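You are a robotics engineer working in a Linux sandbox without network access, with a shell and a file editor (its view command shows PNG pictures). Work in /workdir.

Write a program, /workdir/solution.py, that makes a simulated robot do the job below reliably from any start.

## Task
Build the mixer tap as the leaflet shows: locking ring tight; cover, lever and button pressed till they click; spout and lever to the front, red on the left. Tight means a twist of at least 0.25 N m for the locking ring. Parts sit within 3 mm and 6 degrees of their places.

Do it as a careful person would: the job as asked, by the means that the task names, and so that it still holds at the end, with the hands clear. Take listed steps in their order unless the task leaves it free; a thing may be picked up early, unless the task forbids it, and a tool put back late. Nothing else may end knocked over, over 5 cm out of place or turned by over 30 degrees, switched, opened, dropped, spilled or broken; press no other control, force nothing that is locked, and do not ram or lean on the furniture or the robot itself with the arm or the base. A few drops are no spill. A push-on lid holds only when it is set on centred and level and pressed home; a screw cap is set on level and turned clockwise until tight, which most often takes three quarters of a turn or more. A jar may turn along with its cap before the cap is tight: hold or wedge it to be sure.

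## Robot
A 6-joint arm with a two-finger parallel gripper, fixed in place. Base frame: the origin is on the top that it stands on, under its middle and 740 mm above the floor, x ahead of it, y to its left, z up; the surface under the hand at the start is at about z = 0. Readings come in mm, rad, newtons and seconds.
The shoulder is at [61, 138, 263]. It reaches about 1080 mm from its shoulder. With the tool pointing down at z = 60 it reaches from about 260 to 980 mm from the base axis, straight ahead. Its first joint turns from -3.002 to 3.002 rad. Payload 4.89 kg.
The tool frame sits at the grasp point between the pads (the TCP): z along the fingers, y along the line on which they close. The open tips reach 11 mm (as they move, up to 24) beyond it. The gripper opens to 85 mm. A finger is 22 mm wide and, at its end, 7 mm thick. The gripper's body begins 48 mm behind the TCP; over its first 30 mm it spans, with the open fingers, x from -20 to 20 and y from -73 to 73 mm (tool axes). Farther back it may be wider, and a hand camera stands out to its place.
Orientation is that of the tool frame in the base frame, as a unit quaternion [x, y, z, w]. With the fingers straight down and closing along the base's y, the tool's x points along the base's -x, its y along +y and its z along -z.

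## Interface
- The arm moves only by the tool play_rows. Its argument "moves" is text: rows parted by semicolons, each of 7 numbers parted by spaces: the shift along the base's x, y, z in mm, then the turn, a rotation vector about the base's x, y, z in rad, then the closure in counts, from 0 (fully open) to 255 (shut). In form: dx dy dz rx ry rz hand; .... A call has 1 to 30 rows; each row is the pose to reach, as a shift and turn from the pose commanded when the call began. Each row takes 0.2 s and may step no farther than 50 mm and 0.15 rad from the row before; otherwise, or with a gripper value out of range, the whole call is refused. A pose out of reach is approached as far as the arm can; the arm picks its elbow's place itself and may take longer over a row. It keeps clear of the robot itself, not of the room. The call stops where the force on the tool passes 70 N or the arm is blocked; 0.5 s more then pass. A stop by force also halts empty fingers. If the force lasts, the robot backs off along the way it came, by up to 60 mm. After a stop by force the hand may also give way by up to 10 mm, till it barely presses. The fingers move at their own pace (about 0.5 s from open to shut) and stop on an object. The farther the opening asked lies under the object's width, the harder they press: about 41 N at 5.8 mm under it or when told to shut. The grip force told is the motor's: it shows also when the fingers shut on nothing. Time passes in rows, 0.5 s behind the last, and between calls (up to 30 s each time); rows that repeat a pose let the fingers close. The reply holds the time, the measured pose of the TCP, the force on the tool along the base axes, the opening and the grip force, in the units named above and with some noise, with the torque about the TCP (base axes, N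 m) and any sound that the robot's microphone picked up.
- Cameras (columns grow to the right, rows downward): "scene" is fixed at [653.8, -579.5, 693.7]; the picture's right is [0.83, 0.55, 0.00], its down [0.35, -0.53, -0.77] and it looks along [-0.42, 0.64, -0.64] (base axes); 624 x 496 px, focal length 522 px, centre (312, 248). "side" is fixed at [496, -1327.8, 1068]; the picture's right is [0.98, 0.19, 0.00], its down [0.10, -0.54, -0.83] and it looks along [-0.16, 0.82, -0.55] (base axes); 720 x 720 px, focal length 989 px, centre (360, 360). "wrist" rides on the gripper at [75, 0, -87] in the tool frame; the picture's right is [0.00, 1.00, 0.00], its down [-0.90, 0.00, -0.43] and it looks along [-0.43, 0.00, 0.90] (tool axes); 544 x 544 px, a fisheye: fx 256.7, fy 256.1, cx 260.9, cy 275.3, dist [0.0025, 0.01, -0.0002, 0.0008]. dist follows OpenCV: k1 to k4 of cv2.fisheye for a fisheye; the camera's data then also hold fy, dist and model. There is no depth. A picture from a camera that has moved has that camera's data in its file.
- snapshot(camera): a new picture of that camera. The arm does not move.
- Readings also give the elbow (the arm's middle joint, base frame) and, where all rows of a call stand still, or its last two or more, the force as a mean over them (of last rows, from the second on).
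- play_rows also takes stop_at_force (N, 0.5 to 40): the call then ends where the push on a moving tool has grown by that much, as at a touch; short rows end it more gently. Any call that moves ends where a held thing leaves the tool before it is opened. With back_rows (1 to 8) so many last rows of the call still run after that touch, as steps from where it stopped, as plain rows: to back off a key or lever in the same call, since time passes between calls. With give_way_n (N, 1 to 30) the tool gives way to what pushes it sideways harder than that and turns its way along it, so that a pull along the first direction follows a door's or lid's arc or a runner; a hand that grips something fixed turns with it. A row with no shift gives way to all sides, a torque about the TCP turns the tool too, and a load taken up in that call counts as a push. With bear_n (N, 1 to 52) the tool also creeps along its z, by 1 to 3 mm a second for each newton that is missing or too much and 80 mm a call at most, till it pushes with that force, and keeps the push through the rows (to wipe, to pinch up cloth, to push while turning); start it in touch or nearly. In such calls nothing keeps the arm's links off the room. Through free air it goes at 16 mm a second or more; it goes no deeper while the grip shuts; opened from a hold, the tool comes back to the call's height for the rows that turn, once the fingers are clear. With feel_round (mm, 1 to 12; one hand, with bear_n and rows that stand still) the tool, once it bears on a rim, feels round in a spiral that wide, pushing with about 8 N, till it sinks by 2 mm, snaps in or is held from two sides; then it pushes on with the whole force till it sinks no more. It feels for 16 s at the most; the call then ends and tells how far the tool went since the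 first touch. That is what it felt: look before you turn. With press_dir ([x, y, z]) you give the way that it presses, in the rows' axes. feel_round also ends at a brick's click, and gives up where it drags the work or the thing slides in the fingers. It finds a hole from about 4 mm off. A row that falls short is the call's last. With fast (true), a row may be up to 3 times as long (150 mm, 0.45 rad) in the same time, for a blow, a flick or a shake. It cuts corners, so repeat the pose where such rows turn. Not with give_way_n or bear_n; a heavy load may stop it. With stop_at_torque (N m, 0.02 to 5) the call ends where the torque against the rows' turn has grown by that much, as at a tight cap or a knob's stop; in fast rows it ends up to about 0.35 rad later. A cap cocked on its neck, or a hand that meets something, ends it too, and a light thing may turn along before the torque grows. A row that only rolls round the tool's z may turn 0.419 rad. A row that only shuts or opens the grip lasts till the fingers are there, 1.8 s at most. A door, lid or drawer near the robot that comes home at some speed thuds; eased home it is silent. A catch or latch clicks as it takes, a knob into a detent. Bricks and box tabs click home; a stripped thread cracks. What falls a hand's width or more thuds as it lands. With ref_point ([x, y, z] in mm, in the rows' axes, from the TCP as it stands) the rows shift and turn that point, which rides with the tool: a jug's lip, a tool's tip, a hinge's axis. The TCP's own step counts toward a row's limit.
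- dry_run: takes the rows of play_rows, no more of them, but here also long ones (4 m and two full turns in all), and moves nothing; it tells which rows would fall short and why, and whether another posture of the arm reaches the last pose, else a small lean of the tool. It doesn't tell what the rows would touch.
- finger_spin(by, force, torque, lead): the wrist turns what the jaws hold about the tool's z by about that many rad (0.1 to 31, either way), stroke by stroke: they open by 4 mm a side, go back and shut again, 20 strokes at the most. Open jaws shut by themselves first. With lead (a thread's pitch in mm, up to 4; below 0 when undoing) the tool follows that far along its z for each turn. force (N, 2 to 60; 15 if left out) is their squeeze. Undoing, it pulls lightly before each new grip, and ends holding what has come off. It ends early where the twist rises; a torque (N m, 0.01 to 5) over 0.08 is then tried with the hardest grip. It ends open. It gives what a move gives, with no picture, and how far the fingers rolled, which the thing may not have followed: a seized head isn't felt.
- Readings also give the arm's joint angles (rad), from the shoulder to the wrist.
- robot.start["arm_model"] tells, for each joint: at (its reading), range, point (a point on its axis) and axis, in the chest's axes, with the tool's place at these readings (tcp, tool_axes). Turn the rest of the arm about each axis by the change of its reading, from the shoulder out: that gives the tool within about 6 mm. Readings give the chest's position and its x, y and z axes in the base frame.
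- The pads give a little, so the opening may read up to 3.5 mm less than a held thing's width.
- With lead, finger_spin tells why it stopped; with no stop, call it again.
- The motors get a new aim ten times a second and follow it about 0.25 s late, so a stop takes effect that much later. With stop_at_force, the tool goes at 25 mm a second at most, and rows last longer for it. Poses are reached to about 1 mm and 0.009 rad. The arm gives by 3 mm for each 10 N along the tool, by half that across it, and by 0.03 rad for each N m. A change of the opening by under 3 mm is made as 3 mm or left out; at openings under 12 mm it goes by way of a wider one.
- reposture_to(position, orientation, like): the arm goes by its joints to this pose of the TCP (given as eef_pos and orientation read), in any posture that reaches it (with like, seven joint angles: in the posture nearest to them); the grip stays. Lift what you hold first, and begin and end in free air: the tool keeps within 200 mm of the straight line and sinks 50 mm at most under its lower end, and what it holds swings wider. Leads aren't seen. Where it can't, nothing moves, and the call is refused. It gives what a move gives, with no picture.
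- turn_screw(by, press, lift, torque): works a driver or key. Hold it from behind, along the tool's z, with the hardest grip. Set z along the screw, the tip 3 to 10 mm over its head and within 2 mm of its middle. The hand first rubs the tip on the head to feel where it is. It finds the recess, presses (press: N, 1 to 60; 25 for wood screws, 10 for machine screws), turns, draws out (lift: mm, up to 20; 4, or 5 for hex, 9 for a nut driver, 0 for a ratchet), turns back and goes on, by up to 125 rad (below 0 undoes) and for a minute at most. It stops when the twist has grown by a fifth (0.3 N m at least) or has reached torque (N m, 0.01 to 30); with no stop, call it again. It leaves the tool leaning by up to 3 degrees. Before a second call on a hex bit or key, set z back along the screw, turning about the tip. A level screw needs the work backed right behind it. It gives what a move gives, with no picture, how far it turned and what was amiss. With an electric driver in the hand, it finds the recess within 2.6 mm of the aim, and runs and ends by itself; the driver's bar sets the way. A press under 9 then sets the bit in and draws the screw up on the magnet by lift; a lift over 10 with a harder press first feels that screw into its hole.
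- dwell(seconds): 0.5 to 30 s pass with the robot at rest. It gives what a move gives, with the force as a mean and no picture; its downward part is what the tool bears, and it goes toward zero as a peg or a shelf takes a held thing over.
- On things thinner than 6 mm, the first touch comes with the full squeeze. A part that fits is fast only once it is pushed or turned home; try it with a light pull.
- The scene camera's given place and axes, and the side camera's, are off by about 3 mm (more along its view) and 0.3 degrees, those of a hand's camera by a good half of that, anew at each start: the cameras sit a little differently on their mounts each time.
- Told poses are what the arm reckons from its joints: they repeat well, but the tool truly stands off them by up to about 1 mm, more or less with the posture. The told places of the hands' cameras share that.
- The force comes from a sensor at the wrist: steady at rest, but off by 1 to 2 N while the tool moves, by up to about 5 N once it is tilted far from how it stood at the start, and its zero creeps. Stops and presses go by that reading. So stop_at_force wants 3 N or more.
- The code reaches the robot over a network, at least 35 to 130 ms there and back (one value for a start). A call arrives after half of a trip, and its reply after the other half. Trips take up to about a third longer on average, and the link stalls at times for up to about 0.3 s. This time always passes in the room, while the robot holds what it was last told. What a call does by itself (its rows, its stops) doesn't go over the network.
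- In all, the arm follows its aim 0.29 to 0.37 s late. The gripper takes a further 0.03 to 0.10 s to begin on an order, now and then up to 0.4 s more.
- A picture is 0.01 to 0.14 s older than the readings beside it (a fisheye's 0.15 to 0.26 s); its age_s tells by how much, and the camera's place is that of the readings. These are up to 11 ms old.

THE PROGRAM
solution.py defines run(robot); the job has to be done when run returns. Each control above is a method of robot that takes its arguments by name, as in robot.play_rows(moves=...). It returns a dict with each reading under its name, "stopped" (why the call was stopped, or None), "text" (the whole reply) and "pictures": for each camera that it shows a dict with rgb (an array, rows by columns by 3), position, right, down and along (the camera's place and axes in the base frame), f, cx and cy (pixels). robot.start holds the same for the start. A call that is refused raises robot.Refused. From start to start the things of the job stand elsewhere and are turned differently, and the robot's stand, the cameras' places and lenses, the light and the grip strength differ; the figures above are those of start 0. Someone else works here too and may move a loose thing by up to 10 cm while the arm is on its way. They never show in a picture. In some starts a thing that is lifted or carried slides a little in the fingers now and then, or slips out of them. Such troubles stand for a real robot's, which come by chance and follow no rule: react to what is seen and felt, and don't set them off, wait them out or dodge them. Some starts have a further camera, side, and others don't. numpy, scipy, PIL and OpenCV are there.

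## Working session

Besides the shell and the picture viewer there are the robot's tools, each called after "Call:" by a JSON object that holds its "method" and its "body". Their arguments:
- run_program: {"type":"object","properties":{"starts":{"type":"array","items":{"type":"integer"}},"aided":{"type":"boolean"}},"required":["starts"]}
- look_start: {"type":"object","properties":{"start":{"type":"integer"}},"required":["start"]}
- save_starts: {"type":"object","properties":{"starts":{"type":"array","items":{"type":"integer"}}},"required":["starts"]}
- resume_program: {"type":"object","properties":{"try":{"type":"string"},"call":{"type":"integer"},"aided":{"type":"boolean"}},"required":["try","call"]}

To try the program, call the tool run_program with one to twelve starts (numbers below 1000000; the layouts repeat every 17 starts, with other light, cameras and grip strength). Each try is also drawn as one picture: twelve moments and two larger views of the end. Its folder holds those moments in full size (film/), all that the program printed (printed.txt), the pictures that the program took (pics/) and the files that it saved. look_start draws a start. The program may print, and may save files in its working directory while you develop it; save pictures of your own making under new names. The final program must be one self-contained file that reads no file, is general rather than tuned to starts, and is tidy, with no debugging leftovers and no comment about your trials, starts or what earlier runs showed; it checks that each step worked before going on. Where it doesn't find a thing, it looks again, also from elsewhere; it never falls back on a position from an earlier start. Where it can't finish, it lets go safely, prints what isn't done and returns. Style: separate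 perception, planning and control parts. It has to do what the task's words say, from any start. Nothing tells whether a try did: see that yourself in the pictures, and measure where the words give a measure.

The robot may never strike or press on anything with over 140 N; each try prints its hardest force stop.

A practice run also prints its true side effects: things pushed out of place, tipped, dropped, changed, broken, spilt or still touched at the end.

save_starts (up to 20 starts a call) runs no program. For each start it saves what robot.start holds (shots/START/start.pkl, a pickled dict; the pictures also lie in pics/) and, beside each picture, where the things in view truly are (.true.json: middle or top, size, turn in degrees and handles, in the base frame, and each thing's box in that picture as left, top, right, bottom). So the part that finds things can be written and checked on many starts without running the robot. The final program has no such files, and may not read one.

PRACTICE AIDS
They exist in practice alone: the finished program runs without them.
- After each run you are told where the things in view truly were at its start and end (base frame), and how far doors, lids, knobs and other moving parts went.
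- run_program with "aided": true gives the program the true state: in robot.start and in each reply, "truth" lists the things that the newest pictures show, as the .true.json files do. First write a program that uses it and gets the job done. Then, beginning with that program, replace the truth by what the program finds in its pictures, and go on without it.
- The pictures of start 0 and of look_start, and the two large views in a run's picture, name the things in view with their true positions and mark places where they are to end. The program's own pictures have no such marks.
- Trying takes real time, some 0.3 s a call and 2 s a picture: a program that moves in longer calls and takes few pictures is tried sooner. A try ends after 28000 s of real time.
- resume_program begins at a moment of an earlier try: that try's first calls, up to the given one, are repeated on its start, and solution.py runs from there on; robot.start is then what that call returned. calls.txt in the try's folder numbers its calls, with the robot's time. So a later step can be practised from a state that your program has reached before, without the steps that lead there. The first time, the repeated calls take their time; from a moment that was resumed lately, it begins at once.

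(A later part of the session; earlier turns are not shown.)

```bash
cd /workdir; cat build.sh; wc -l src/*; cat src/a_head.py src/b_shapes.py
```

```text
#!/bin/sh
cd /workdir
cat src/[a-z]_*.py > /tmp/all.py
if [ "$1" = final ]; then grep -v '# DBG$' /tmp/all.py | python3 -c "
import sys,re
print(re.sub(r'\n{4,}','\n\n\n',sys.stdin.read()).rstrip())" > solution.py; else cp /tmp/all.py solution.py; fi
python3 -c "import ast;ast.parse(open('solution.py').read())" && python3 -m pyflakes solution.py 2>/dev/null; wc -l solution.py
   85 src/a_head.py
  221 src/b_shapes.py
  167 src/c_see.py
  268 src/c_see2.py
  179 src/d_route.py
  205 src/e_plan.py
  155 src/f_arm.py
  603 src/g_job.py
 1883 total
"""Builds the mixer tap: slip ring, spout, cartridge, locking ring, cover, lever, button.

The file has four parts: the shapes of the things, perception (pictures to poses),
planning (poses to routes and grasps) and control (the arm, and the job's steps).
Lengths are in mm, angles in rad. A pose is a 4 x 4 matrix in the base frame.
"""
from dataclasses import dataclass, field, replace
from itertools import product
from statistics import median_low

import cv2
import numpy as np
from scipy.ndimage import maximum_filter
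from scipy.spatial.transform import Rotation

UP = np.array([0.0, 0.0, 1.0])
DEG = np.pi / 180


def wrap(angle):
    return (angle + np.pi) % (2 * np.pi) - np.pi


def turn(vector):
    return Rotation.from_rotvec(vector).as_matrix()


def turn_between(start, end):
    """Rotation vector, in base axes, that takes one pose's axes to another's."""
    return Rotation.from_matrix(end[:3, :3] @ start[:3, :3].T).as_rotvec()


def pose_of(place=(0, 0, 0), axes=np.eye(3)):
    pose = np.eye(4)
    pose[:3, :3], pose[:3, 3] = axes, place
    return pose


def upright(place, yaw=0.0):
    return pose_of(place, turn(UP * yaw))


def shifted(pose, shift):
    return pose_of(pose[:3, 3] + shift, pose[:3, :3])


def at_height(pose, z, along=UP):
    return shifted(pose, along * (z - pose[2, 3]) / along[2])


def nudge(change, pivot=(0, 0, 0)):
    """A small motion, three shifts and three turns about the pivot, as a pose."""
    axes = turn(change[3:6])
    return pose_of(change[:3] + pivot - axes @ pivot, axes)


def apply(pose, points):
    return np.asarray(points, float) @ pose[:3, :3].T + pose[:3, 3]


def lowest(pose, points):
    return apply(pose, points)[:, 2].min()


def heading(pose):
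    return np.arctan2(pose[1, 0], pose[0, 0])


def tilt_of(pose):
    return np.arccos(np.clip(pose[2, 2], -1, 1))


def unit(angle):
    return np.array([np.cos(angle), np.sin(angle), 0.0])


def tool_pose(place, yaw, lean=0.0):
    """Fingers down, tool x towards yaw, then leant about the line on which they close."""
    return pose_of(place, turn(UP * yaw) @ np.diag([1.0, -1.0, -1.0]) @ turn([0, lean, 0]))


def tip_reach(opening):
    """How far the fingertips stand beyond the TCP at this opening."""
    return 24.3 - 57 * (1 - np.sqrt(1 - (opening / 114 - 0.098) ** 2))



# ------------------------------------------------------------------ the shapes of the things
# A thing's own frame has its origin on its axis, at its underside; x points to its front.
# A feature is a row of ten numbers: place, tangent, the side from which it shows (or zeros),
# and how far it lies beside that place as seen from the camera (for a cylinder's outline).

NEAR, FAR = 1, -1
BOARD_TOP, PLATE_TOP = 8.0, 20.0
GROUNDS = (BOARD_TOP, 0.0, PLATE_TOP)
FALLEN = 43 * DEG  # the tilt from which a part counts as fallen over


def arc(radius, z, count=24, side=0, start=0.0, end=2 * np.pi, face=0):
    """Features on a circle; side keeps them to its half NEAR the camera or FAR from it, face to one end."""
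    angle = start + (end - start) * (np.arange(count) + 0.5) / count
    out = np.stack([np.cos(angle), np.sin(angle), 0 * angle], axis=1)
    return np.column_stack([radius * out + z * UP, np.cross(UP, out), side * out + face * UP, 0 * angle])


def line(start, end, count=12, side=(0, 0, 0), beside=0.0):
    start, along = np.array(start, float), np.subtract(end, start)
    points = start + (np.arange(count)[:, None] + 0.5) / count * along
    return np.hstack([points, np.tile([*along / np.linalg.norm(along), *side, beside], (count, 1))])


def outline(corners, count):
    return np.vstack([line(a, b, count) for a, b in zip(corners, corners[1:] + corners[:1])])


def square(half, z, count):
    return outline([(half, half, z), (-half, half, z), (-half, -half, z), (half, -half, z)], count)


def bar_face(root, tip):
    """The edges of the top or underside of a bar along x; root and tip are (x, half width, z)."""
    mirror = np.array([1, -1, 1])
    return np.vstack([line(root, tip, 20), line(root * mirror, tip * mirror, 20), line(tip, tip * mirror, 4)])


def bar_sides(half_width, *lines):
    """Lines, each from one (x, z) to another, on both side faces of a bar."""
    return np.vstack([line((x0, side * half_width, z0), (x1, side * half_width, z1), 16, (0, side, 0))
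                      for (x0, z0), (x1, z1) in lines for side in (-1, 1)])


def drum(radius, bottom, top, count=8):
    """A cylinder seen from the side."""
    return np.vstack([arc(radius, z, 24, NEAR) for z in (bottom, top)]
                     + [line(UP * bottom, UP * top, count, beside=side * radius) for side in (-1, 1)])


def crest(radius, *heights):
    """The upper side of a cylinder that lies: lower down, metal mirrors the ground and is lost against it."""
    return np.vstack([arc(radius, z, 16, NEAR, np.pi - 0.8, np.pi + 0.8) for z in heights])


def resting(z, pitch=0.0, roll=0.0):
    """A way to lie: the origin's height over the ground, and the turns to the front and side in degrees."""
    return pose_of(UP * z, turn([0, pitch * DEG, 0]) @ turn([roll * DEG, 0, 0]))


@dataclass(eq=False)
class Shape:
    """A thing and how it looks: its rims and colours, and the marks that show its heading."""
    name: str
    profile: list               # corners (radius, z) of the round part
    rims: np.ndarray
    colours: list
    marks: np.ndarray = None
    mark_colours: list = ()
    rests: list = (resting(0),)
    bar_tip: tuple = None       # x, half width, z
    focus: tuple = None         # the middle of what shows, if that isn't the top
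    in_hand: "Shape" = None     # how it looks in the hand, if the fingers hide its top
    on_post: "Shape" = None     # how it looks on the tap, if the post hides much of it
    fallen: list = field(default_factory=list)  # how it looks on its side or upside down

    @property
    def radius(self):
        return max(radius for radius, _ in self.profile)

    @property
    def height(self):
        return self.profile[-1][1]

    @property
    def looks(self):
        return [self, *self.fallen]

    @property
    def keyed(self):
        return self.marks is not None

    @property
    def edges(self):
        return np.vstack([self.rims, self.marks]) if self.keyed else self.rims

    def middle(self, pose):
        return pose[..., :3, 3] + pose[..., :3, :3] @ (self.focus or UP * self.height)

    def other_look(self, focus, rests, rims, colours, marks=None):
        return replace(self, focus=focus, rests=rests, rims=np.vstack(rims), colours=colours,
                       marks=marks, mark_colours=(), fallen=[])


def hull(shape):
    """Points on the outside of a part."""
    features = [arc(radius, z, 16) for radius, z in shape.profile]
    if shape.bar_tip:
        length, half_width, z = shape.bar_tip
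        features += [line((shape.radius, y, 0.6 * z), (length + 5, y, z), 9) for y in (-half_width, half_width)]
    return np.vstack(features)[:, :3]


def leans(shape):
    """Ways in which a part may lean on something and still look much as it does at rest."""
    angles = [angle for angle in (18, 36, 52, 70, 110) if abs(angle * DEG - tilt_of(shape.rests[0])) < 40 * DEG]
    turns = product((6, 24), angles + [-angle for angle in angles]) if shape.bar_tip else product(angles, [0])
    poses = [resting(0, pitch, roll) for pitch, roll in turns]
    return [shifted(pose, -UP * lowest(pose, hull(shape))) for pose in poses]


PLATE_CORNERS = [(100, 75, PLATE_TOP), (-55, 75, PLATE_TOP), (-55, -75, PLATE_TOP), (100, -75, PLATE_TOP)]
PLATE = Shape(
    "base plate", [(0, PLATE_TOP)],
    rims=outline(PLATE_CORNERS, 30),
    colours=[("dark", outline([np.multiply(corner, (0.92, 0.92, 1)) for corner in PLATE_CORNERS], 5))])
BODY = Shape(
    "tap body", [(20.4, 105)],
    rims=arc(20.4, 105, 24, start=0.3, end=2 * np.pi - 0.3),
    colours=[("brass", arc(15, 100, 12))],
    marks=PLATE.rims,
    mark_colours=PLATE.colours)
SLIP_RING = Shape(
    "slip ring", [(26.2, 0), (26.2, 8)],
    rims=np.vstack([arc(26.2, 8, 32, FAR), arc(25.8, 0, 32, NEAR), arc(21.8, 8, 32, NEAR), arc(22.2, 0, 32, FAR)]),
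    colours=[("white", arc(24, 8))],
    rests=[resting(7), resting(0)])
SPOUT = Shape(
    "spout", [(26, 0), (26, 52)],
    rims=np.vstack([arc(26, 52, 32), arc(22.8, 52, 32)]),
    colours=[],
    marks=bar_face((32, 11.8, 38.7), (126.8, 11.7, 55)),
    mark_colours=[("grey", line((35, 0, 39), (120, 0, 54)))],
    rests=[resting(1.3, 3), resting(10, 23), resting(46, 36)],  # round its peg, off it, on top of it
    bar_tip=(127, 12, 55))
CARTRIDGE = Shape(
    "cartridge", [(17.5, 0), (17.5, 42.4), (6, 72)],
    rims=np.vstack([arc(17.55, 42.4, 32), arc(11.85, 51, side=FAR), arc(11.7, 42.4, side=NEAR)]),
    colours=[("blue", arc(9.5, 51, 12)), ("white", np.vstack([arc(16, 42.4, 12), arc(2, 72, 4)]))],
    marks=square(4.42, 72, 5))
LUG = np.vstack([line((19, -2, z), (19, 2, z), 3) for z in (24, 27, 30)])
LOCKING_RING = Shape(
    "locking ring", [(24.5, 0), (24.5, 25)],
    rims=np.vstack([arc(23.95, 25, 40), arc(12.15, 25, 32)]),
    colours=[("brass", arc(18, 25))])
COVER = Shape(
    "cover", [(28.5, 0), (28.5, 30)],
    rims=np.vstack([arc(27.5, 28.2, 32), arc(12.6, 30, 32)]),
    colours=[("grey", np.vstack([arc(16, 30, 12), arc(22, 29.5, 12)]))])
LEVER = Shape(
    "lever", [(20, 0), (20, 28)],
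    rims=np.vstack([arc(18.35, 26.2, 32, start=0.5, end=2 * np.pi - 0.5), arc(5.3, 28, 12)]),
    colours=[("grey", arc(12, 28, 12))],
    marks=bar_face((24, 7.8, 28), (97.8, 7.7, 42.3)),
    mark_colours=[("grey", line((28, 0, 28.5), (92, 0, 41)))],
    rests=[resting(0), resting(8, 24)],
    bar_tip=(98, 8, 43))
BUTTON = Shape(
    "button", [(4.3, 0), (9, 6.3), (9, 15)],
    rims=np.vstack([arc(7.35, 15, 32), arc(9.05, 14.65, side=FAR)]),
    colours=[("painted", arc(4.5, 15, 12))],
    marks=line((-6.5, 0, 15), (6.5, 0, 15)),
    mark_colours=[("red", arc(4.5, 15, 6, start=-2.7, end=-0.4)), ("blue", arc(4.5, 15, 6, start=0.4, end=2.7))])

SLIP_RING.on_post = SLIP_RING.other_look(
    None, [], [arc(25.8, 0, 48, NEAR), arc(21.8, 8, 48, NEAR)], [("white", arc(24, 8, 32, NEAR))])
CARTRIDGE.in_hand = CARTRIDGE.other_look(
    (0, 0, 36), [],
    [arc(radius, z, 48, NEAR) for radius, z in ((16.75, 0), (17.4, 10.5), (17.55, 42.4), (11.7, 42.4))],
    [("blue", np.vstack([arc(17, 5, 24, NEAR), arc(11.7, 46, 24, NEAR)])), ("grey", arc(17.5, 36, 24, NEAR))])
SPOUT.fallen = [
    SPOUT.other_look(
        (50, 0, 33), [resting(26, 6.3, 90), resting(26, 6.3, -90)],
        [bar_sides(12, ((25, 37.5), (127, 55)), ((25, 16), (127, 45)))],
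        [("grey", bar_sides(12, ((30, 28), (122, 49))))], drum(26, 0, 52, 4))]
CARTRIDGE.fallen = [CARTRIDGE.other_look(
    (0, 0, 32), [resting(17.5, 90)],
    [drum(17.5, 10.5, 42.4), drum(17, 0, 10.5, 3), drum(11.7, 42.4, 51, 3)],
    CARTRIDGE.in_hand.colours)]
LOCKING_RING.fallen = [
    LOCKING_RING.other_look(
        (0, 0, 12.5), [resting(24.5, 90)],
        [crest(24.5, 0, 25), drum(24.5, 0, 25)[::2], arc(12.15, 25, 16, face=1), arc(21.5, 0, 16, face=-1)],
        [("brass", crest(24.5, 5, 20))]),
    LOCKING_RING.other_look(
        (0, 0, 0), [resting(25, 180)], [arc(24.2, 0, 40), arc(21.5, 0, 32)], [("brass", arc(23, 0))])]
COVER.fallen = [
    COVER.other_look(
        (0, 0, 14), [resting(28.5, 90)],
        [crest(28.5, 0, 27.5), drum(28.5, 0, 27.5)[::3], arc(12.6, 30, 16, face=1)],
        [("grey", crest(28.5, 5, 22)), ("gleam", crest(28.5, 14)[4:12])]),
    COVER.other_look(
        (0, 0, 0), [resting(30, 180)], [arc(28.5, 0, 40), arc(26, 0, 32)], [("grey", arc(27.3, 0))])]
LEVER.fallen = [
    LEVER.other_look(
        (40, 0, 24), [resting(20, 6.9, 90), resting(20, 6.9, -90)],
        [bar_sides(8, ((20, 27.6), (99, 43.2)), ((20, 17.1), (99, 38.2)))],
        [("grey", bar_sides(8, ((24, 23.3), (95, 39.5))))], drum(20, 0, 27, 4)),
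    LEVER.other_look(
        (0, 0, 0), [resting(30.1, 187.4)], [arc(20, 0, 32), square(4.6, 0, 3)],
        [("grey", arc(13, 0, 12))], bar_face((28, 7.8, 19.2), (99, 7.7, 38.2)))]
BUTTON.fallen = [
    BUTTON.other_look(
        (0, 0, 9), [resting(3.5, 53), resting(6.7, 73), resting(9, 90)],
        [drum(9, 6.3, 14.7, 5), drum(4.3, 0, 3, 3)[:24], arc(7.35, 15, face=1)],
        [("white", arc(9, 11, 24, NEAR)), ("painted", arc(4.5, 15, 12, face=1))]),
    BUTTON.other_look(
        (0, 0, 7), [resting(15, 180)], [arc(9, 7, 32), arc(4.3, 0, 12)],
        [("white", arc(7, 7, 12)), ("white", arc(1.5, 0, 6))])]
```

```bash
cd /workdir; cat src/c_see.py
```

```text
# ------------------------------------------------------------------ perception: pictures

def ramp(value, low, high):
    return np.clip((value - low) / (high - low), 0, 1)


def balanced(rgb):
    """The picture scaled so that the worktop, the commonest light grey in it, reads 1."""
    image = rgb.astype(np.float32)
    pixels = image[::3, ::3].reshape(-1, 3)
    value = pixels.max(axis=1)
    light = pixels[value >= 0.6 * np.percentile(value, 90)]
    tint = np.ptp(light, axis=1) / (light.max(axis=1) + 1)
    grey = light[tint <= max(0.2, np.percentile(tint, 15) + 0.07)]
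    return image / np.maximum(np.median(grey, axis=0), 1)


def colour_maps(image):
    red, green, blue = np.moveaxis(image, 2, 0)
    value = image.max(axis=2) + 0.05
    grey = ramp(np.ptp(image, axis=2) / value, 0.36, 0.16)
    maps = {
        "grey": grey,
        "white": grey * ramp(value, 0.65, 0.95),
        "dark": grey * ramp(value, 0.95, 0.8),
        "brass": np.maximum(ramp((2 * green - red - blue) / value, 0.06, 0.16), 0.8 * ramp(value, 1.3, 1.45)),
        "blue": ramp((blue - red) / value, 0.03, 0.15),
        "red": ramp(np.minimum(red - green, red + blue - 2 * green) / value, 0.06, 0.2),
        "gleam": ramp(cv2.dilate(value, np.ones((25, 25))), 1.15, 1.4),
    }
    maps["painted"] = np.maximum(maps["red"], maps["blue"])
    return maps


def edge_map(image):
    """Per pixel, the direction of the edge there as a doubled angle; its length tells how clear it is."""
    dx, dy = (cv2.Sobel(image, cv2.CV_32F, *order) / 8 for order in ((1, 0), (0, 1)))
    xx, yy, xy = (cv2.GaussianBlur((a * b).sum(axis=2), (0, 0), 0.6) for a, b in ((dx, dx), (dy, dy), (dx, dy)))
    faint = 0.015 + 0.045 * image.max(axis=2)
    return np.dstack([yy - xx, -2 * xy]) / (xx + yy + faint ** 2)[..., None]


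def sample(image, pixels, how=cv2.INTER_LINEAR):
    """The image's values at a table of (column, row) places."""
    pixels = np.asarray(pixels, np.float32)
    return np.concatenate([cv2.remap(image, pixels[k:k + 30000], None, how) for k in range(0, len(pixels), 30000)])


class View:
    """A picture with its camera; mount is the correction of the camera's told place."""

    def __init__(self, picture, mount=np.eye(4)):
        axes = np.array([picture["right"], picture["down"], picture["along"]], float).T
        self.told = pose_of(picture["position"], Rotation.from_matrix(axes).as_matrix())
        self.pose = self.told @ mount
        self.raw = picture  # DBG
        self.focal = np.array([picture["f"], picture.get("fy", picture["f"])], np.float32)
        self.centre = np.array([picture["cx"], picture["cy"]], np.float32)
        self.fisheye = [float(k) for k in picture["dist"]] if picture.get("model") == "fisheye" else None
        self.image = cv2.GaussianBlur(balanced(np.asarray(picture["rgb"])), (0, 0), 0.6)
        self.colours = colour_maps(self.image)
        self.edges = edge_map(self.image)

    def project(self, points, camera=None):
        camera = (self.pose if camera is None else camera).astype(points.dtype)
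        local = (points - camera[:3, 3]) @ camera[:3, :3]
        if self.fisheye is None:
            scale = 1 / np.maximum(local[..., 2], 1)
        else:
            off_axis = np.hypot(local[..., 0], local[..., 1]) + 1e-6
            angle = np.arctan2(off_axis, local[..., 2])
            scale = angle * np.polyval(np.array(self.fisheye[::-1] + [1], points.dtype), angle * angle) / off_axis
        return local[..., :2] * scale[..., None] * self.focal + self.centre

    def facing(self, poses, features):
        """Places and tangents of a shape's features for each of a stack of poses, and whether they show."""
        poses, features = np.asarray(poses, np.float32), features.astype(np.float32)
        axes = poses[:, :3, :3].transpose(0, 2, 1)
        points, tangents = features[:, :3] @ axes + poses[:, None, :3, 3], features[:, 3:6] @ axes
        sight = self.pose[:3, 3].astype(np.float32) - points
        round_ = np.flatnonzero(features[:, 9])
        across = np.cross(tangents[:, round_], sight[:, round_])
        points[:, round_] += across * (features[round_, 9] / np.linalg.norm(across, axis=2))[..., None]
        return points, tangents, np.einsum("...i,...i", sight, features[:, 6:9] @ axes) >= 0

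    def trace(self, points, tangents):
        """Where edge points lie in the picture, and which way the edge runs there."""
        pixels = self.project(points)
        along = self.project(points + tangents / 2) - pixels
        return pixels, along / (np.hypot(along[..., 0], along[..., 1])[..., None] + 1e-9)

    def colour_at(self, name, poses, patch):
        """For each pose, how much of the patch has this colour; a patch that doesn't show counts as all."""
        points, _, shows = self.facing(poses, patch)
        seen = sample(self.colours[name], self.project(points)) * shows
        return (seen.sum(axis=1) + 1e-6) / (shows.sum(axis=1) + 1e-6)

    def pixel_size(self, place):
        return np.linalg.norm(place - self.pose[:3, 3]) / self.focal[0]


# ------------------------------------------------------------------ perception: finding shapes

def edge_match(view, poses, edges):
    points, tangents, shows = view.facing(poses, edges)
    pixels, along = view.trace(points, tangents)
    seen, x, y = sample(view.edges, pixels), along[..., 0], along[..., 1]
    agreement = (seen[..., 0] * (x * x - y * y) + seen[..., 1] * 2 * x * y) * shows
    return np.maximum(agreement.sum(axis=1) / (shows.sum(axis=1) + 1e-6), 0)


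def colour_match(view, poses, colours):
    match = np.ones(len(poses))
    for name, patch in colours:
        match *= 0.1 + 0.9 * view.colour_at(name, poses, patch)
    return match ** (1 / max(len(colours), 1))


def rim_match(view, shape, poses):
    return edge_match(view, poses, shape.rims) * colour_match(view, poses, shape.colours)


def match(view, shape, poses):
    """From 0 to 1, how well the picture shows the shape at each pose."""
    score = rim_match(view, shape, poses)
    if shape.keyed:
        score = np.sqrt(score * edge_match(view, poses, shape.marks) * colour_match(view, poses, shape.mark_colours))
    return score


def spun(shape, pose, turns):
    """The pose turned by each angle about the vertical through the shape's middle."""
    return np.array([nudge(np.r_[0, 0, 0, UP * angle], shape.middle(pose)) @ pose for angle in turns])


def rolled(pose, turns):
    """The pose turned by each angle about its own axis."""
    return pose @ np.array([upright((0, 0, 0), angle) for angle in turns])


def best_turn(view, shape, pose):
    poses = spun(shape, pose, np.arange(0, 360, 2) * DEG)
    return poses[match(view, shape, poses).argmax()]


def candidates(view, shape, guess, span, turns=(0.0,), count=12):
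    """The likeliest poses that lie as the guess does, within span of it; best first."""
    step = 2 * view.pixel_size(shape.middle(guess))
    offsets = np.arange(-span, span + step, step)
    shifts = np.stack(np.meshgrid(offsets, offsets, [0.0]), axis=-1).reshape(-1, 3)
    poses, scores = np.tile(guess, (len(shifts), 1, 1)), np.zeros(len(shifts))
    for turned in spun(shape, guess, turns):
        trials = np.tile(turned.astype(np.float32), (len(shifts), 1, 1))
        trials[:, :3, 3] += shifts
        showing = shape.rims[view.facing([turned], shape.rims)[2][0]]
        rough = edge_match(view, trials, showing[::len(showing) // 14 + 1])
        likely = np.argsort(-rough)[:len(rough) // 25 + 50]
        score = rim_match(view, shape, trials[likely])
        better = likely[score > scores[likely]]
        poses[better], scores[likely] = trials[better], np.maximum(score, scores[likely])
    peaks = np.flatnonzero(scores == maximum_filter(scores.reshape(len(offsets), -1), 5).ravel())
    poses = poses[peaks[np.argsort(-scores[peaks])[:count]]]
    if shape.keyed:
        poses = np.array([best_turn(view, shape, pose) for pose in poses])
    return poses[np.argsort(-match(view, shape, poses))]
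```

```bash
cd /workdir; cat src/c_see2.py
```

```text
# ------------------------------------------------------------------ perception: exact poses

FINGER_ROW = 320
FAINT, SEEN, SURE, CLEAR = 0.27, 0.4, 0.55, 0.65
LYING = np.array([3, 3, 1.5, 0.02, 0.02, 0.1])
STANDING = np.array([3, 3, 1e-3, 1e-5, 1e-5, 0.03])
HELD = np.array([0.15, 0.3, 0.15, 0.003, 0.003, 0.015])
SLID = np.array([0.15, 0.3, 0.5, 0.003, 0.02, 0.015])
SWINGING = np.array([0.2, 0.2, 0.5, 0.003, 0.01, 0.03])
SEATED = np.array([0.5, 0.5, 1, 0.01, 0.01, 0.1])
MOUNT = np.array([2, 2, 2, 0.005, 0.005, 0.005])


def nearest_edges(view, pose, edges, reach):
    """For each feature: its place on the thing, the picture's edge within reach pixels, its normal and clarity."""
    points, tangents, shows = (values[0] for values in view.facing([pose], edges))
    pixels, along = view.trace(points.astype(float), tangents)
    normal = along[:, ::-1] * [1, -1]
    offsets = np.arange(-reach - 1, reach + 1.01, 0.25)
    across = pixels[:, None] + offsets[:, None] * normal[:, None]
    profile = sum(sample(view.image, across + k * along[:, None], cv2.INTER_CUBIC) for k in (-1, 0, 1)) / 3
    slope, offsets = np.linalg.norm(profile[:, 4:] - profile[:, :-4], axis=2), offsets[3:-3]
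    before, here, after = slope[:, :-2], slope[:, 1:-1], slope[:, 2:]
    merit = np.sqrt(here) * (here >= before) * (here > after) * np.exp(-0.5 * (offsets / reach) ** 2)
    best = (np.arange(len(edges)), merit.argmax(axis=1))
    peak = 0.125 * (before - after)[best] / np.minimum((before - 2 * here + after)[best], -1e-9)
    weight = ramp(here[best], 0.02, 0.08) * (merit[best] > 0) * shows
    pixels = pixels + (offsets[best[1]] + np.clip(peak, -0.25, 0.25))[:, None] * normal
    return apply(np.linalg.inv(pose), points), pixels, normal, weight


def fit(views, edges, pose, slack, pivot=None, mount_slack=None, reaches=(3, 2, 1.5, 1.5), lowest_row=np.inf):
    """Moves the pose till the edges lie on those of the pictures; gives the pose and the camera's mount.

    slack is how far it may be off, along and about the axes of the pivot (a pose in the thing's
    frame). With mount_slack, the hand camera's mount is fitted too.
    """
    pivot = pose_of(UP * edges[0, 2]) if pivot is None else pivot
    back = np.linalg.inv(pivot)
    slack = np.concatenate([slack, [] if mount_slack is None else mount_slack])
    change = np.zeros(len(slack))
    mount = np.linalg.inv(views[0].told) @ views[0].pose

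    def state(values):
        return pose @ pivot @ nudge(values) @ back, mount if mount_slack is None else mount @ nudge(values[6:])

    def misses(values, found):
        thing, camera = state(values)
        return np.concatenate([((view.project(apply(thing, points), view.told @ camera) - pixels) * normal).sum(axis=1)
                               for view, (points, pixels, normal, _) in zip(views, found)])

    for reach in reaches:
        thing, camera = state(change)
        for view in views:
            view.pose = view.told @ camera
        found = [nearest_edges(view, thing, edges, reach) for view in views]
        clarity = np.concatenate([weight * (pixels[:, 1] < lowest_row) for _, pixels, _, weight in found])
        for _ in range(4):
            miss = misses(change, found)
            slopes = np.stack([misses(change + step, found) - miss for step in np.diag(slack) * 1e-3], axis=1) * 1e3
            weighted = slopes.T * clarity / (miss ** 2 + (reach / 3) ** 2)
            change -= slack * np.linalg.solve(weighted @ slopes + np.eye(len(slack)), weighted @ miss + change / slack)
    return state(change)


@dataclass
class Sighting:
    shape: Shape
    pose: np.ndarray
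    score: float

    @property
    def middle(self):
        return self.shape.middle(self.pose)

    @property
    def fallen(self):
        return tilt_of(self.pose) > FALLEN

    def distance(self, other):
        return np.linalg.norm((self.middle - other.middle)[:2])

    def overlaps(self, other):
        first, second = (apply(one.pose, UP * one.shape.height / 2)[:2] for one in (self, other))
        return np.linalg.norm(first - second) < self.shape.radius + other.shape.radius - 10

    def repeats(self, other):
        return self.shape is other.shape and self.distance(other) < 15


def clearest(found):
    return max(found, key=lambda one: one.score)


def sighting(views, shape, pose, slack=LYING):
    """The shape fitted near the pose; its score is what most of the views bear out."""
    pivot = pose_of(shape.focus) if shape.focus else None
    pose, _ = fit(views, shape.edges, pose, slack, pivot, lowest_row=FINGER_ROW if shape is PLATE else np.inf)
    return Sighting(shape, pose, median_low(float(match(view, shape, pose[None])[0]) for view in views))


def sightings(view, shape, centre, span, rests, grounds=GROUNDS[:1]):
    """The likeliest places of a loose part round the centre, if it lies in one of these ways."""
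    found = []
    for ground, rest in product(grounds, rests):
        guess = shifted(rest, (centre - shape.middle(rest)) * [1, 1, 0] + UP * ground)
        extent = np.linalg.norm(apply(guess, shape.rims[:, :3]) - shape.middle(guess), axis=1).max()
        swept = extent * np.sin(tilt_of(rest)) / view.pixel_size(shape.middle(guess))
        turns = np.linspace(0, 2 * np.pi, int(np.clip(2 * swept, 1, 144 if shape.focus else 8)), endpoint=False)
        found += [sighting([view], shape, pose) for pose in candidates(view, shape, guess, span, turns)[:3]]
    return [one for one in found if one.score > FAINT]


def any_way(view, shape, centre, span):
    """The likeliest places of a loose part round the centre, whether it stands or has fallen over."""
    return [one for look in shape.looks for one in sightings(view, look, centre, span, look.rests)]


def agreed(views, guesses):
    """The guess that the views bear out best."""
    return clearest(sighting(views, one.shape, one.pose) for one in guesses)


def rocked(views, seen):
    """The sighting tipped for as long as the views bear that out better: a part may lie on an edge."""
    for _ in range(3):
        tips = [nudge(np.r_[0, 0, 0, 0.2 * unit(angle)], seen.middle) for angle in np.arange(6) * np.pi / 3]
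        better = agreed(views, [replace(seen, pose=tip @ seen.pose) for tip in tips])
        if better.score < seen.score + 0.03:
            break
        seen = better
    return seen


def propped_up(view, shape, seen):
    """The sighting, or a clearly better one of the part leaning on something there."""
    found = [one for look in shape.looks for one in sightings(view, look, look.middle(seen.pose), 35, leans(look))]
    best = rocked([view], clearest(found + [seen]))
    return best if best.score > seen.score + 0.06 else seen


def pinned_down(views, shape, last):
    """A loose part in close views: as it was last seen, or else lying in any way near by."""
    guesses = [sighting([view], last.shape, candidates(view, last.shape, last.pose, 8)[0]) for view in views]
    seen = agreed(views, guesses)
    if seen.score > CLEAR and not seen.fallen:
        return seen
    for view, look in product(views[-2:], shape.looks):
        guesses += sightings(view, look, look.middle(last.pose), 25, look.rests, GROUNDS)
    return rocked(views, agreed(views, guesses))


def on_tap(views, shape, seat, highest):
    """The best sighting of a part on the tap, between its seat and this height; its bar may have tipped it."""
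    look, guesses = shape.on_post or shape, []
    for z, pitch in product(np.arange(seat[2, 3], highest, 4), (0, 20, 40, 60) if shape.bar_tip else (0,)):
        pose = candidates(views[0], look, at_height(seat, z) @ resting(0, pitch), 10 + pitch / 2, count=2)[0]
        guesses.append(sighting(views[:1], look, pose))
    return rocked(views, agreed(views, guesses))


def tell_apart(found):
    """One sighting for each part, by name, no two at one place; the clearest are served first."""
    chosen = {}
    for one in sorted(found, key=lambda one: -one.score):
        if one.shape.name not in chosen and not any(one.overlaps(other) for other in chosen.values()):
            chosen[one.shape.name] = one
    return chosen


def bare_places(view, centre, radius):
    """The places on a board, round its centre, where the picture shows least within this radius."""
    places = centre + np.array(list(product(range(-75, 76, 25), range(-75, 76, 25), [BOARD_TOP])))
    disc = np.vstack([arc(size, 0, 40)[:, :3] for size in np.linspace(1, radius, 12)])
    edges = np.linalg.norm(sample(view.edges, view.project(places[:, None] + disc)), axis=2)
    return places[np.argsort((edges ** 3).mean(axis=1))[:8]]


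def with_lug_in_front(views, pose):
    """The cartridge's pose turned by quarters so that x points to its red lug; None if that isn't seen."""
    poses = rolled(pose, np.arange(4) * np.pi / 2)
    red = sum(view.colour_at("red", poses, LUG) for view in views)
    return poses[red.argmax()] if red.max() > 0.2 + 2 * np.sort(red)[-2] else None


def twisted(view, shape, pose):
    """The pose turned about its own axis, if its marks show clearly better that way."""
    poses = rolled(pose, np.arange(-180, 180) * DEG)
    scores = edge_match(view, poses, shape.marks) * colour_match(view, poses, shape.mark_colours)
    return poses[scores.argmax()] if scores.max() > 0.15 + 1.3 * scores[177:184].max() else pose


def in_hand(view, shape, tool, held, pads, slide):
    """A held part's sighting in the tool's frame, given where it was in the hand before.

    One picture doesn't tell how far off the part is. So it is taken to have either shifted a little
    across the line of sight, or else slid in the given direction and tipped about the pads' middle.
    """
    record('hand', view, shape=shape.name, tool=tool, held=held, pads=pads)  # DBG

    def showing(features):
        return features[view.facing([tool @ held], features)[2][0]] * (np.arange(10) < 6)

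    edges = showing((shape.in_hand or shape).edges)
    colours = [(name, showing(patch)) for name, patch in shape.in_hand.colours] if shape.in_hand else []

    def score(poses):
        return edge_match(view, poses, edges) * colour_match(view, poses, colours)

    def best(changes, slack):
        guesses = np.array([nudge(change, pads) @ held for change in changes])
        sizes = np.linalg.norm(np.array(changes) / [10, 10, 10, 0.3, 0.3, 0.3], axis=1)
        guess = guesses[(score(tool @ guesses) - 0.05 * sizes).argmax()]
        if can_twist:
            guess = np.linalg.inv(tool) @ twisted(view, shape, tool @ guess)
        pose, _ = fit([view], edges, tool @ guess, slack, np.linalg.inv(guess) @ pose_of(pads), reaches=(1.5, 1.5))
        return Sighting(shape, np.linalg.inv(tool) @ pose, float(score(pose[None])[0]))

    closing = np.array([0.0, 1.0, 0.0])
    across = np.cross(closing, shape.middle(held) - (np.linalg.inv(tool) @ view.pose)[:3, 3])
    across /= np.linalg.norm(across)
    can_twist = bool(shape.mark_colours)
    twists = [held[:3, 2] * angle * DEG for angle in (range(-4, 5) if can_twist else [0])]
    kept = best([np.r_[across * shift + closing * side, twist] for shift in np.arange(-2, 2.1, 0.4)
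                 for side in np.arange(-1.2, 1.3, 0.4) for twist in twists], HELD)
    slid = best([np.r_[slide * shift + closing * side, closing * pitch] for shift in np.arange(-9, 14, 0.5)
                 for side in (-0.6, 0, 0.6) for pitch in np.arange(-21, 22, 1.5) * DEG], SLID)
    log('   hand', shape.name, 'kept %.2f' % kept.score, delta(np.eye(4), held, kept.pose, shape, 0), 'slid %.2f' % slid.score, delta(np.eye(4), held, slid.pose, shape, 0))  # DBG
    return slid if slid.score > kept.score + 0.06 else kept


LOG = []  # DBG
def log(*items):  # DBG
    LOG.append(' '.join(str(item) for item in items))  # DBG
RECORD = []  # DBG
TRUTH = {}  # DBG
def record(kind, view, **data):  # DBG
    pic = dict(view.raw); pic['rgb'] = cv2.imencode('.png', np.asarray(pic['rgb']))[1].tobytes()  # DBG
    RECORD.append(dict(tag=kind, pic=pic, mount=np.linalg.inv(view.told) @ view.pose, truth=dict(TRUTH), **data))  # DBG
def delta(frame, a, b, shape, top=1):  # DBG
    return '[%.1f %.1f %.1f | %.1f %.1f %.1f]' % (*((shape.middle(b) - shape.middle(a) if top else (b - a)[:3, 3]) @ frame[:3, :3]), *(turn_between(a, b) @ frame[:3, :3] / DEG))  # DBG


def settled(views, seen):
    """A standing part's sighting set into one of its ways to rest, if the pictures can't tell it from that."""
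    options = [(0.0, seen)]
    for ground, rest in product(GROUNDS, seen.shape.rests):
        pose = upright(UP * ground, heading(seen.pose)) @ rest
        off = seen.middle - seen.shape.middle(pose)
        if abs(off[2]) < 6 and np.linalg.norm(turn_between(pose, seen.pose)) < 4 * DEG:
            still = sighting(views, seen.shape, shifted(pose, off * [1, 1, 0]), STANDING)
            options.append((still.score + 0.04 * (ground == BOARD_TOP) - 0.01 * abs(off[2]), still))
    return max(options, key=lambda option: option[0])[1]


def spout_on(view, seat):
    """The sighting of the spout on the tap, however it is swung."""
    poses = spun(SPOUT, seat, np.arange(-120, 121) * DEG)
    pose = poses[edge_match(view, poses, SPOUT.marks).argmax()]
    pose, _ = fit([view], SPOUT.marks, pose, SWINGING, pivot=np.eye(4))
    return Sighting(SPOUT, pose, float(edge_match(view, pose[None], SPOUT.marks)[0]))


def button_on(view, seat):
    """The sighting of the button on the tap, however it is twisted."""
    return sighting([view], BUTTON, candidates(view, BUTTON, seat, 2, count=2)[0], SEATED)
```

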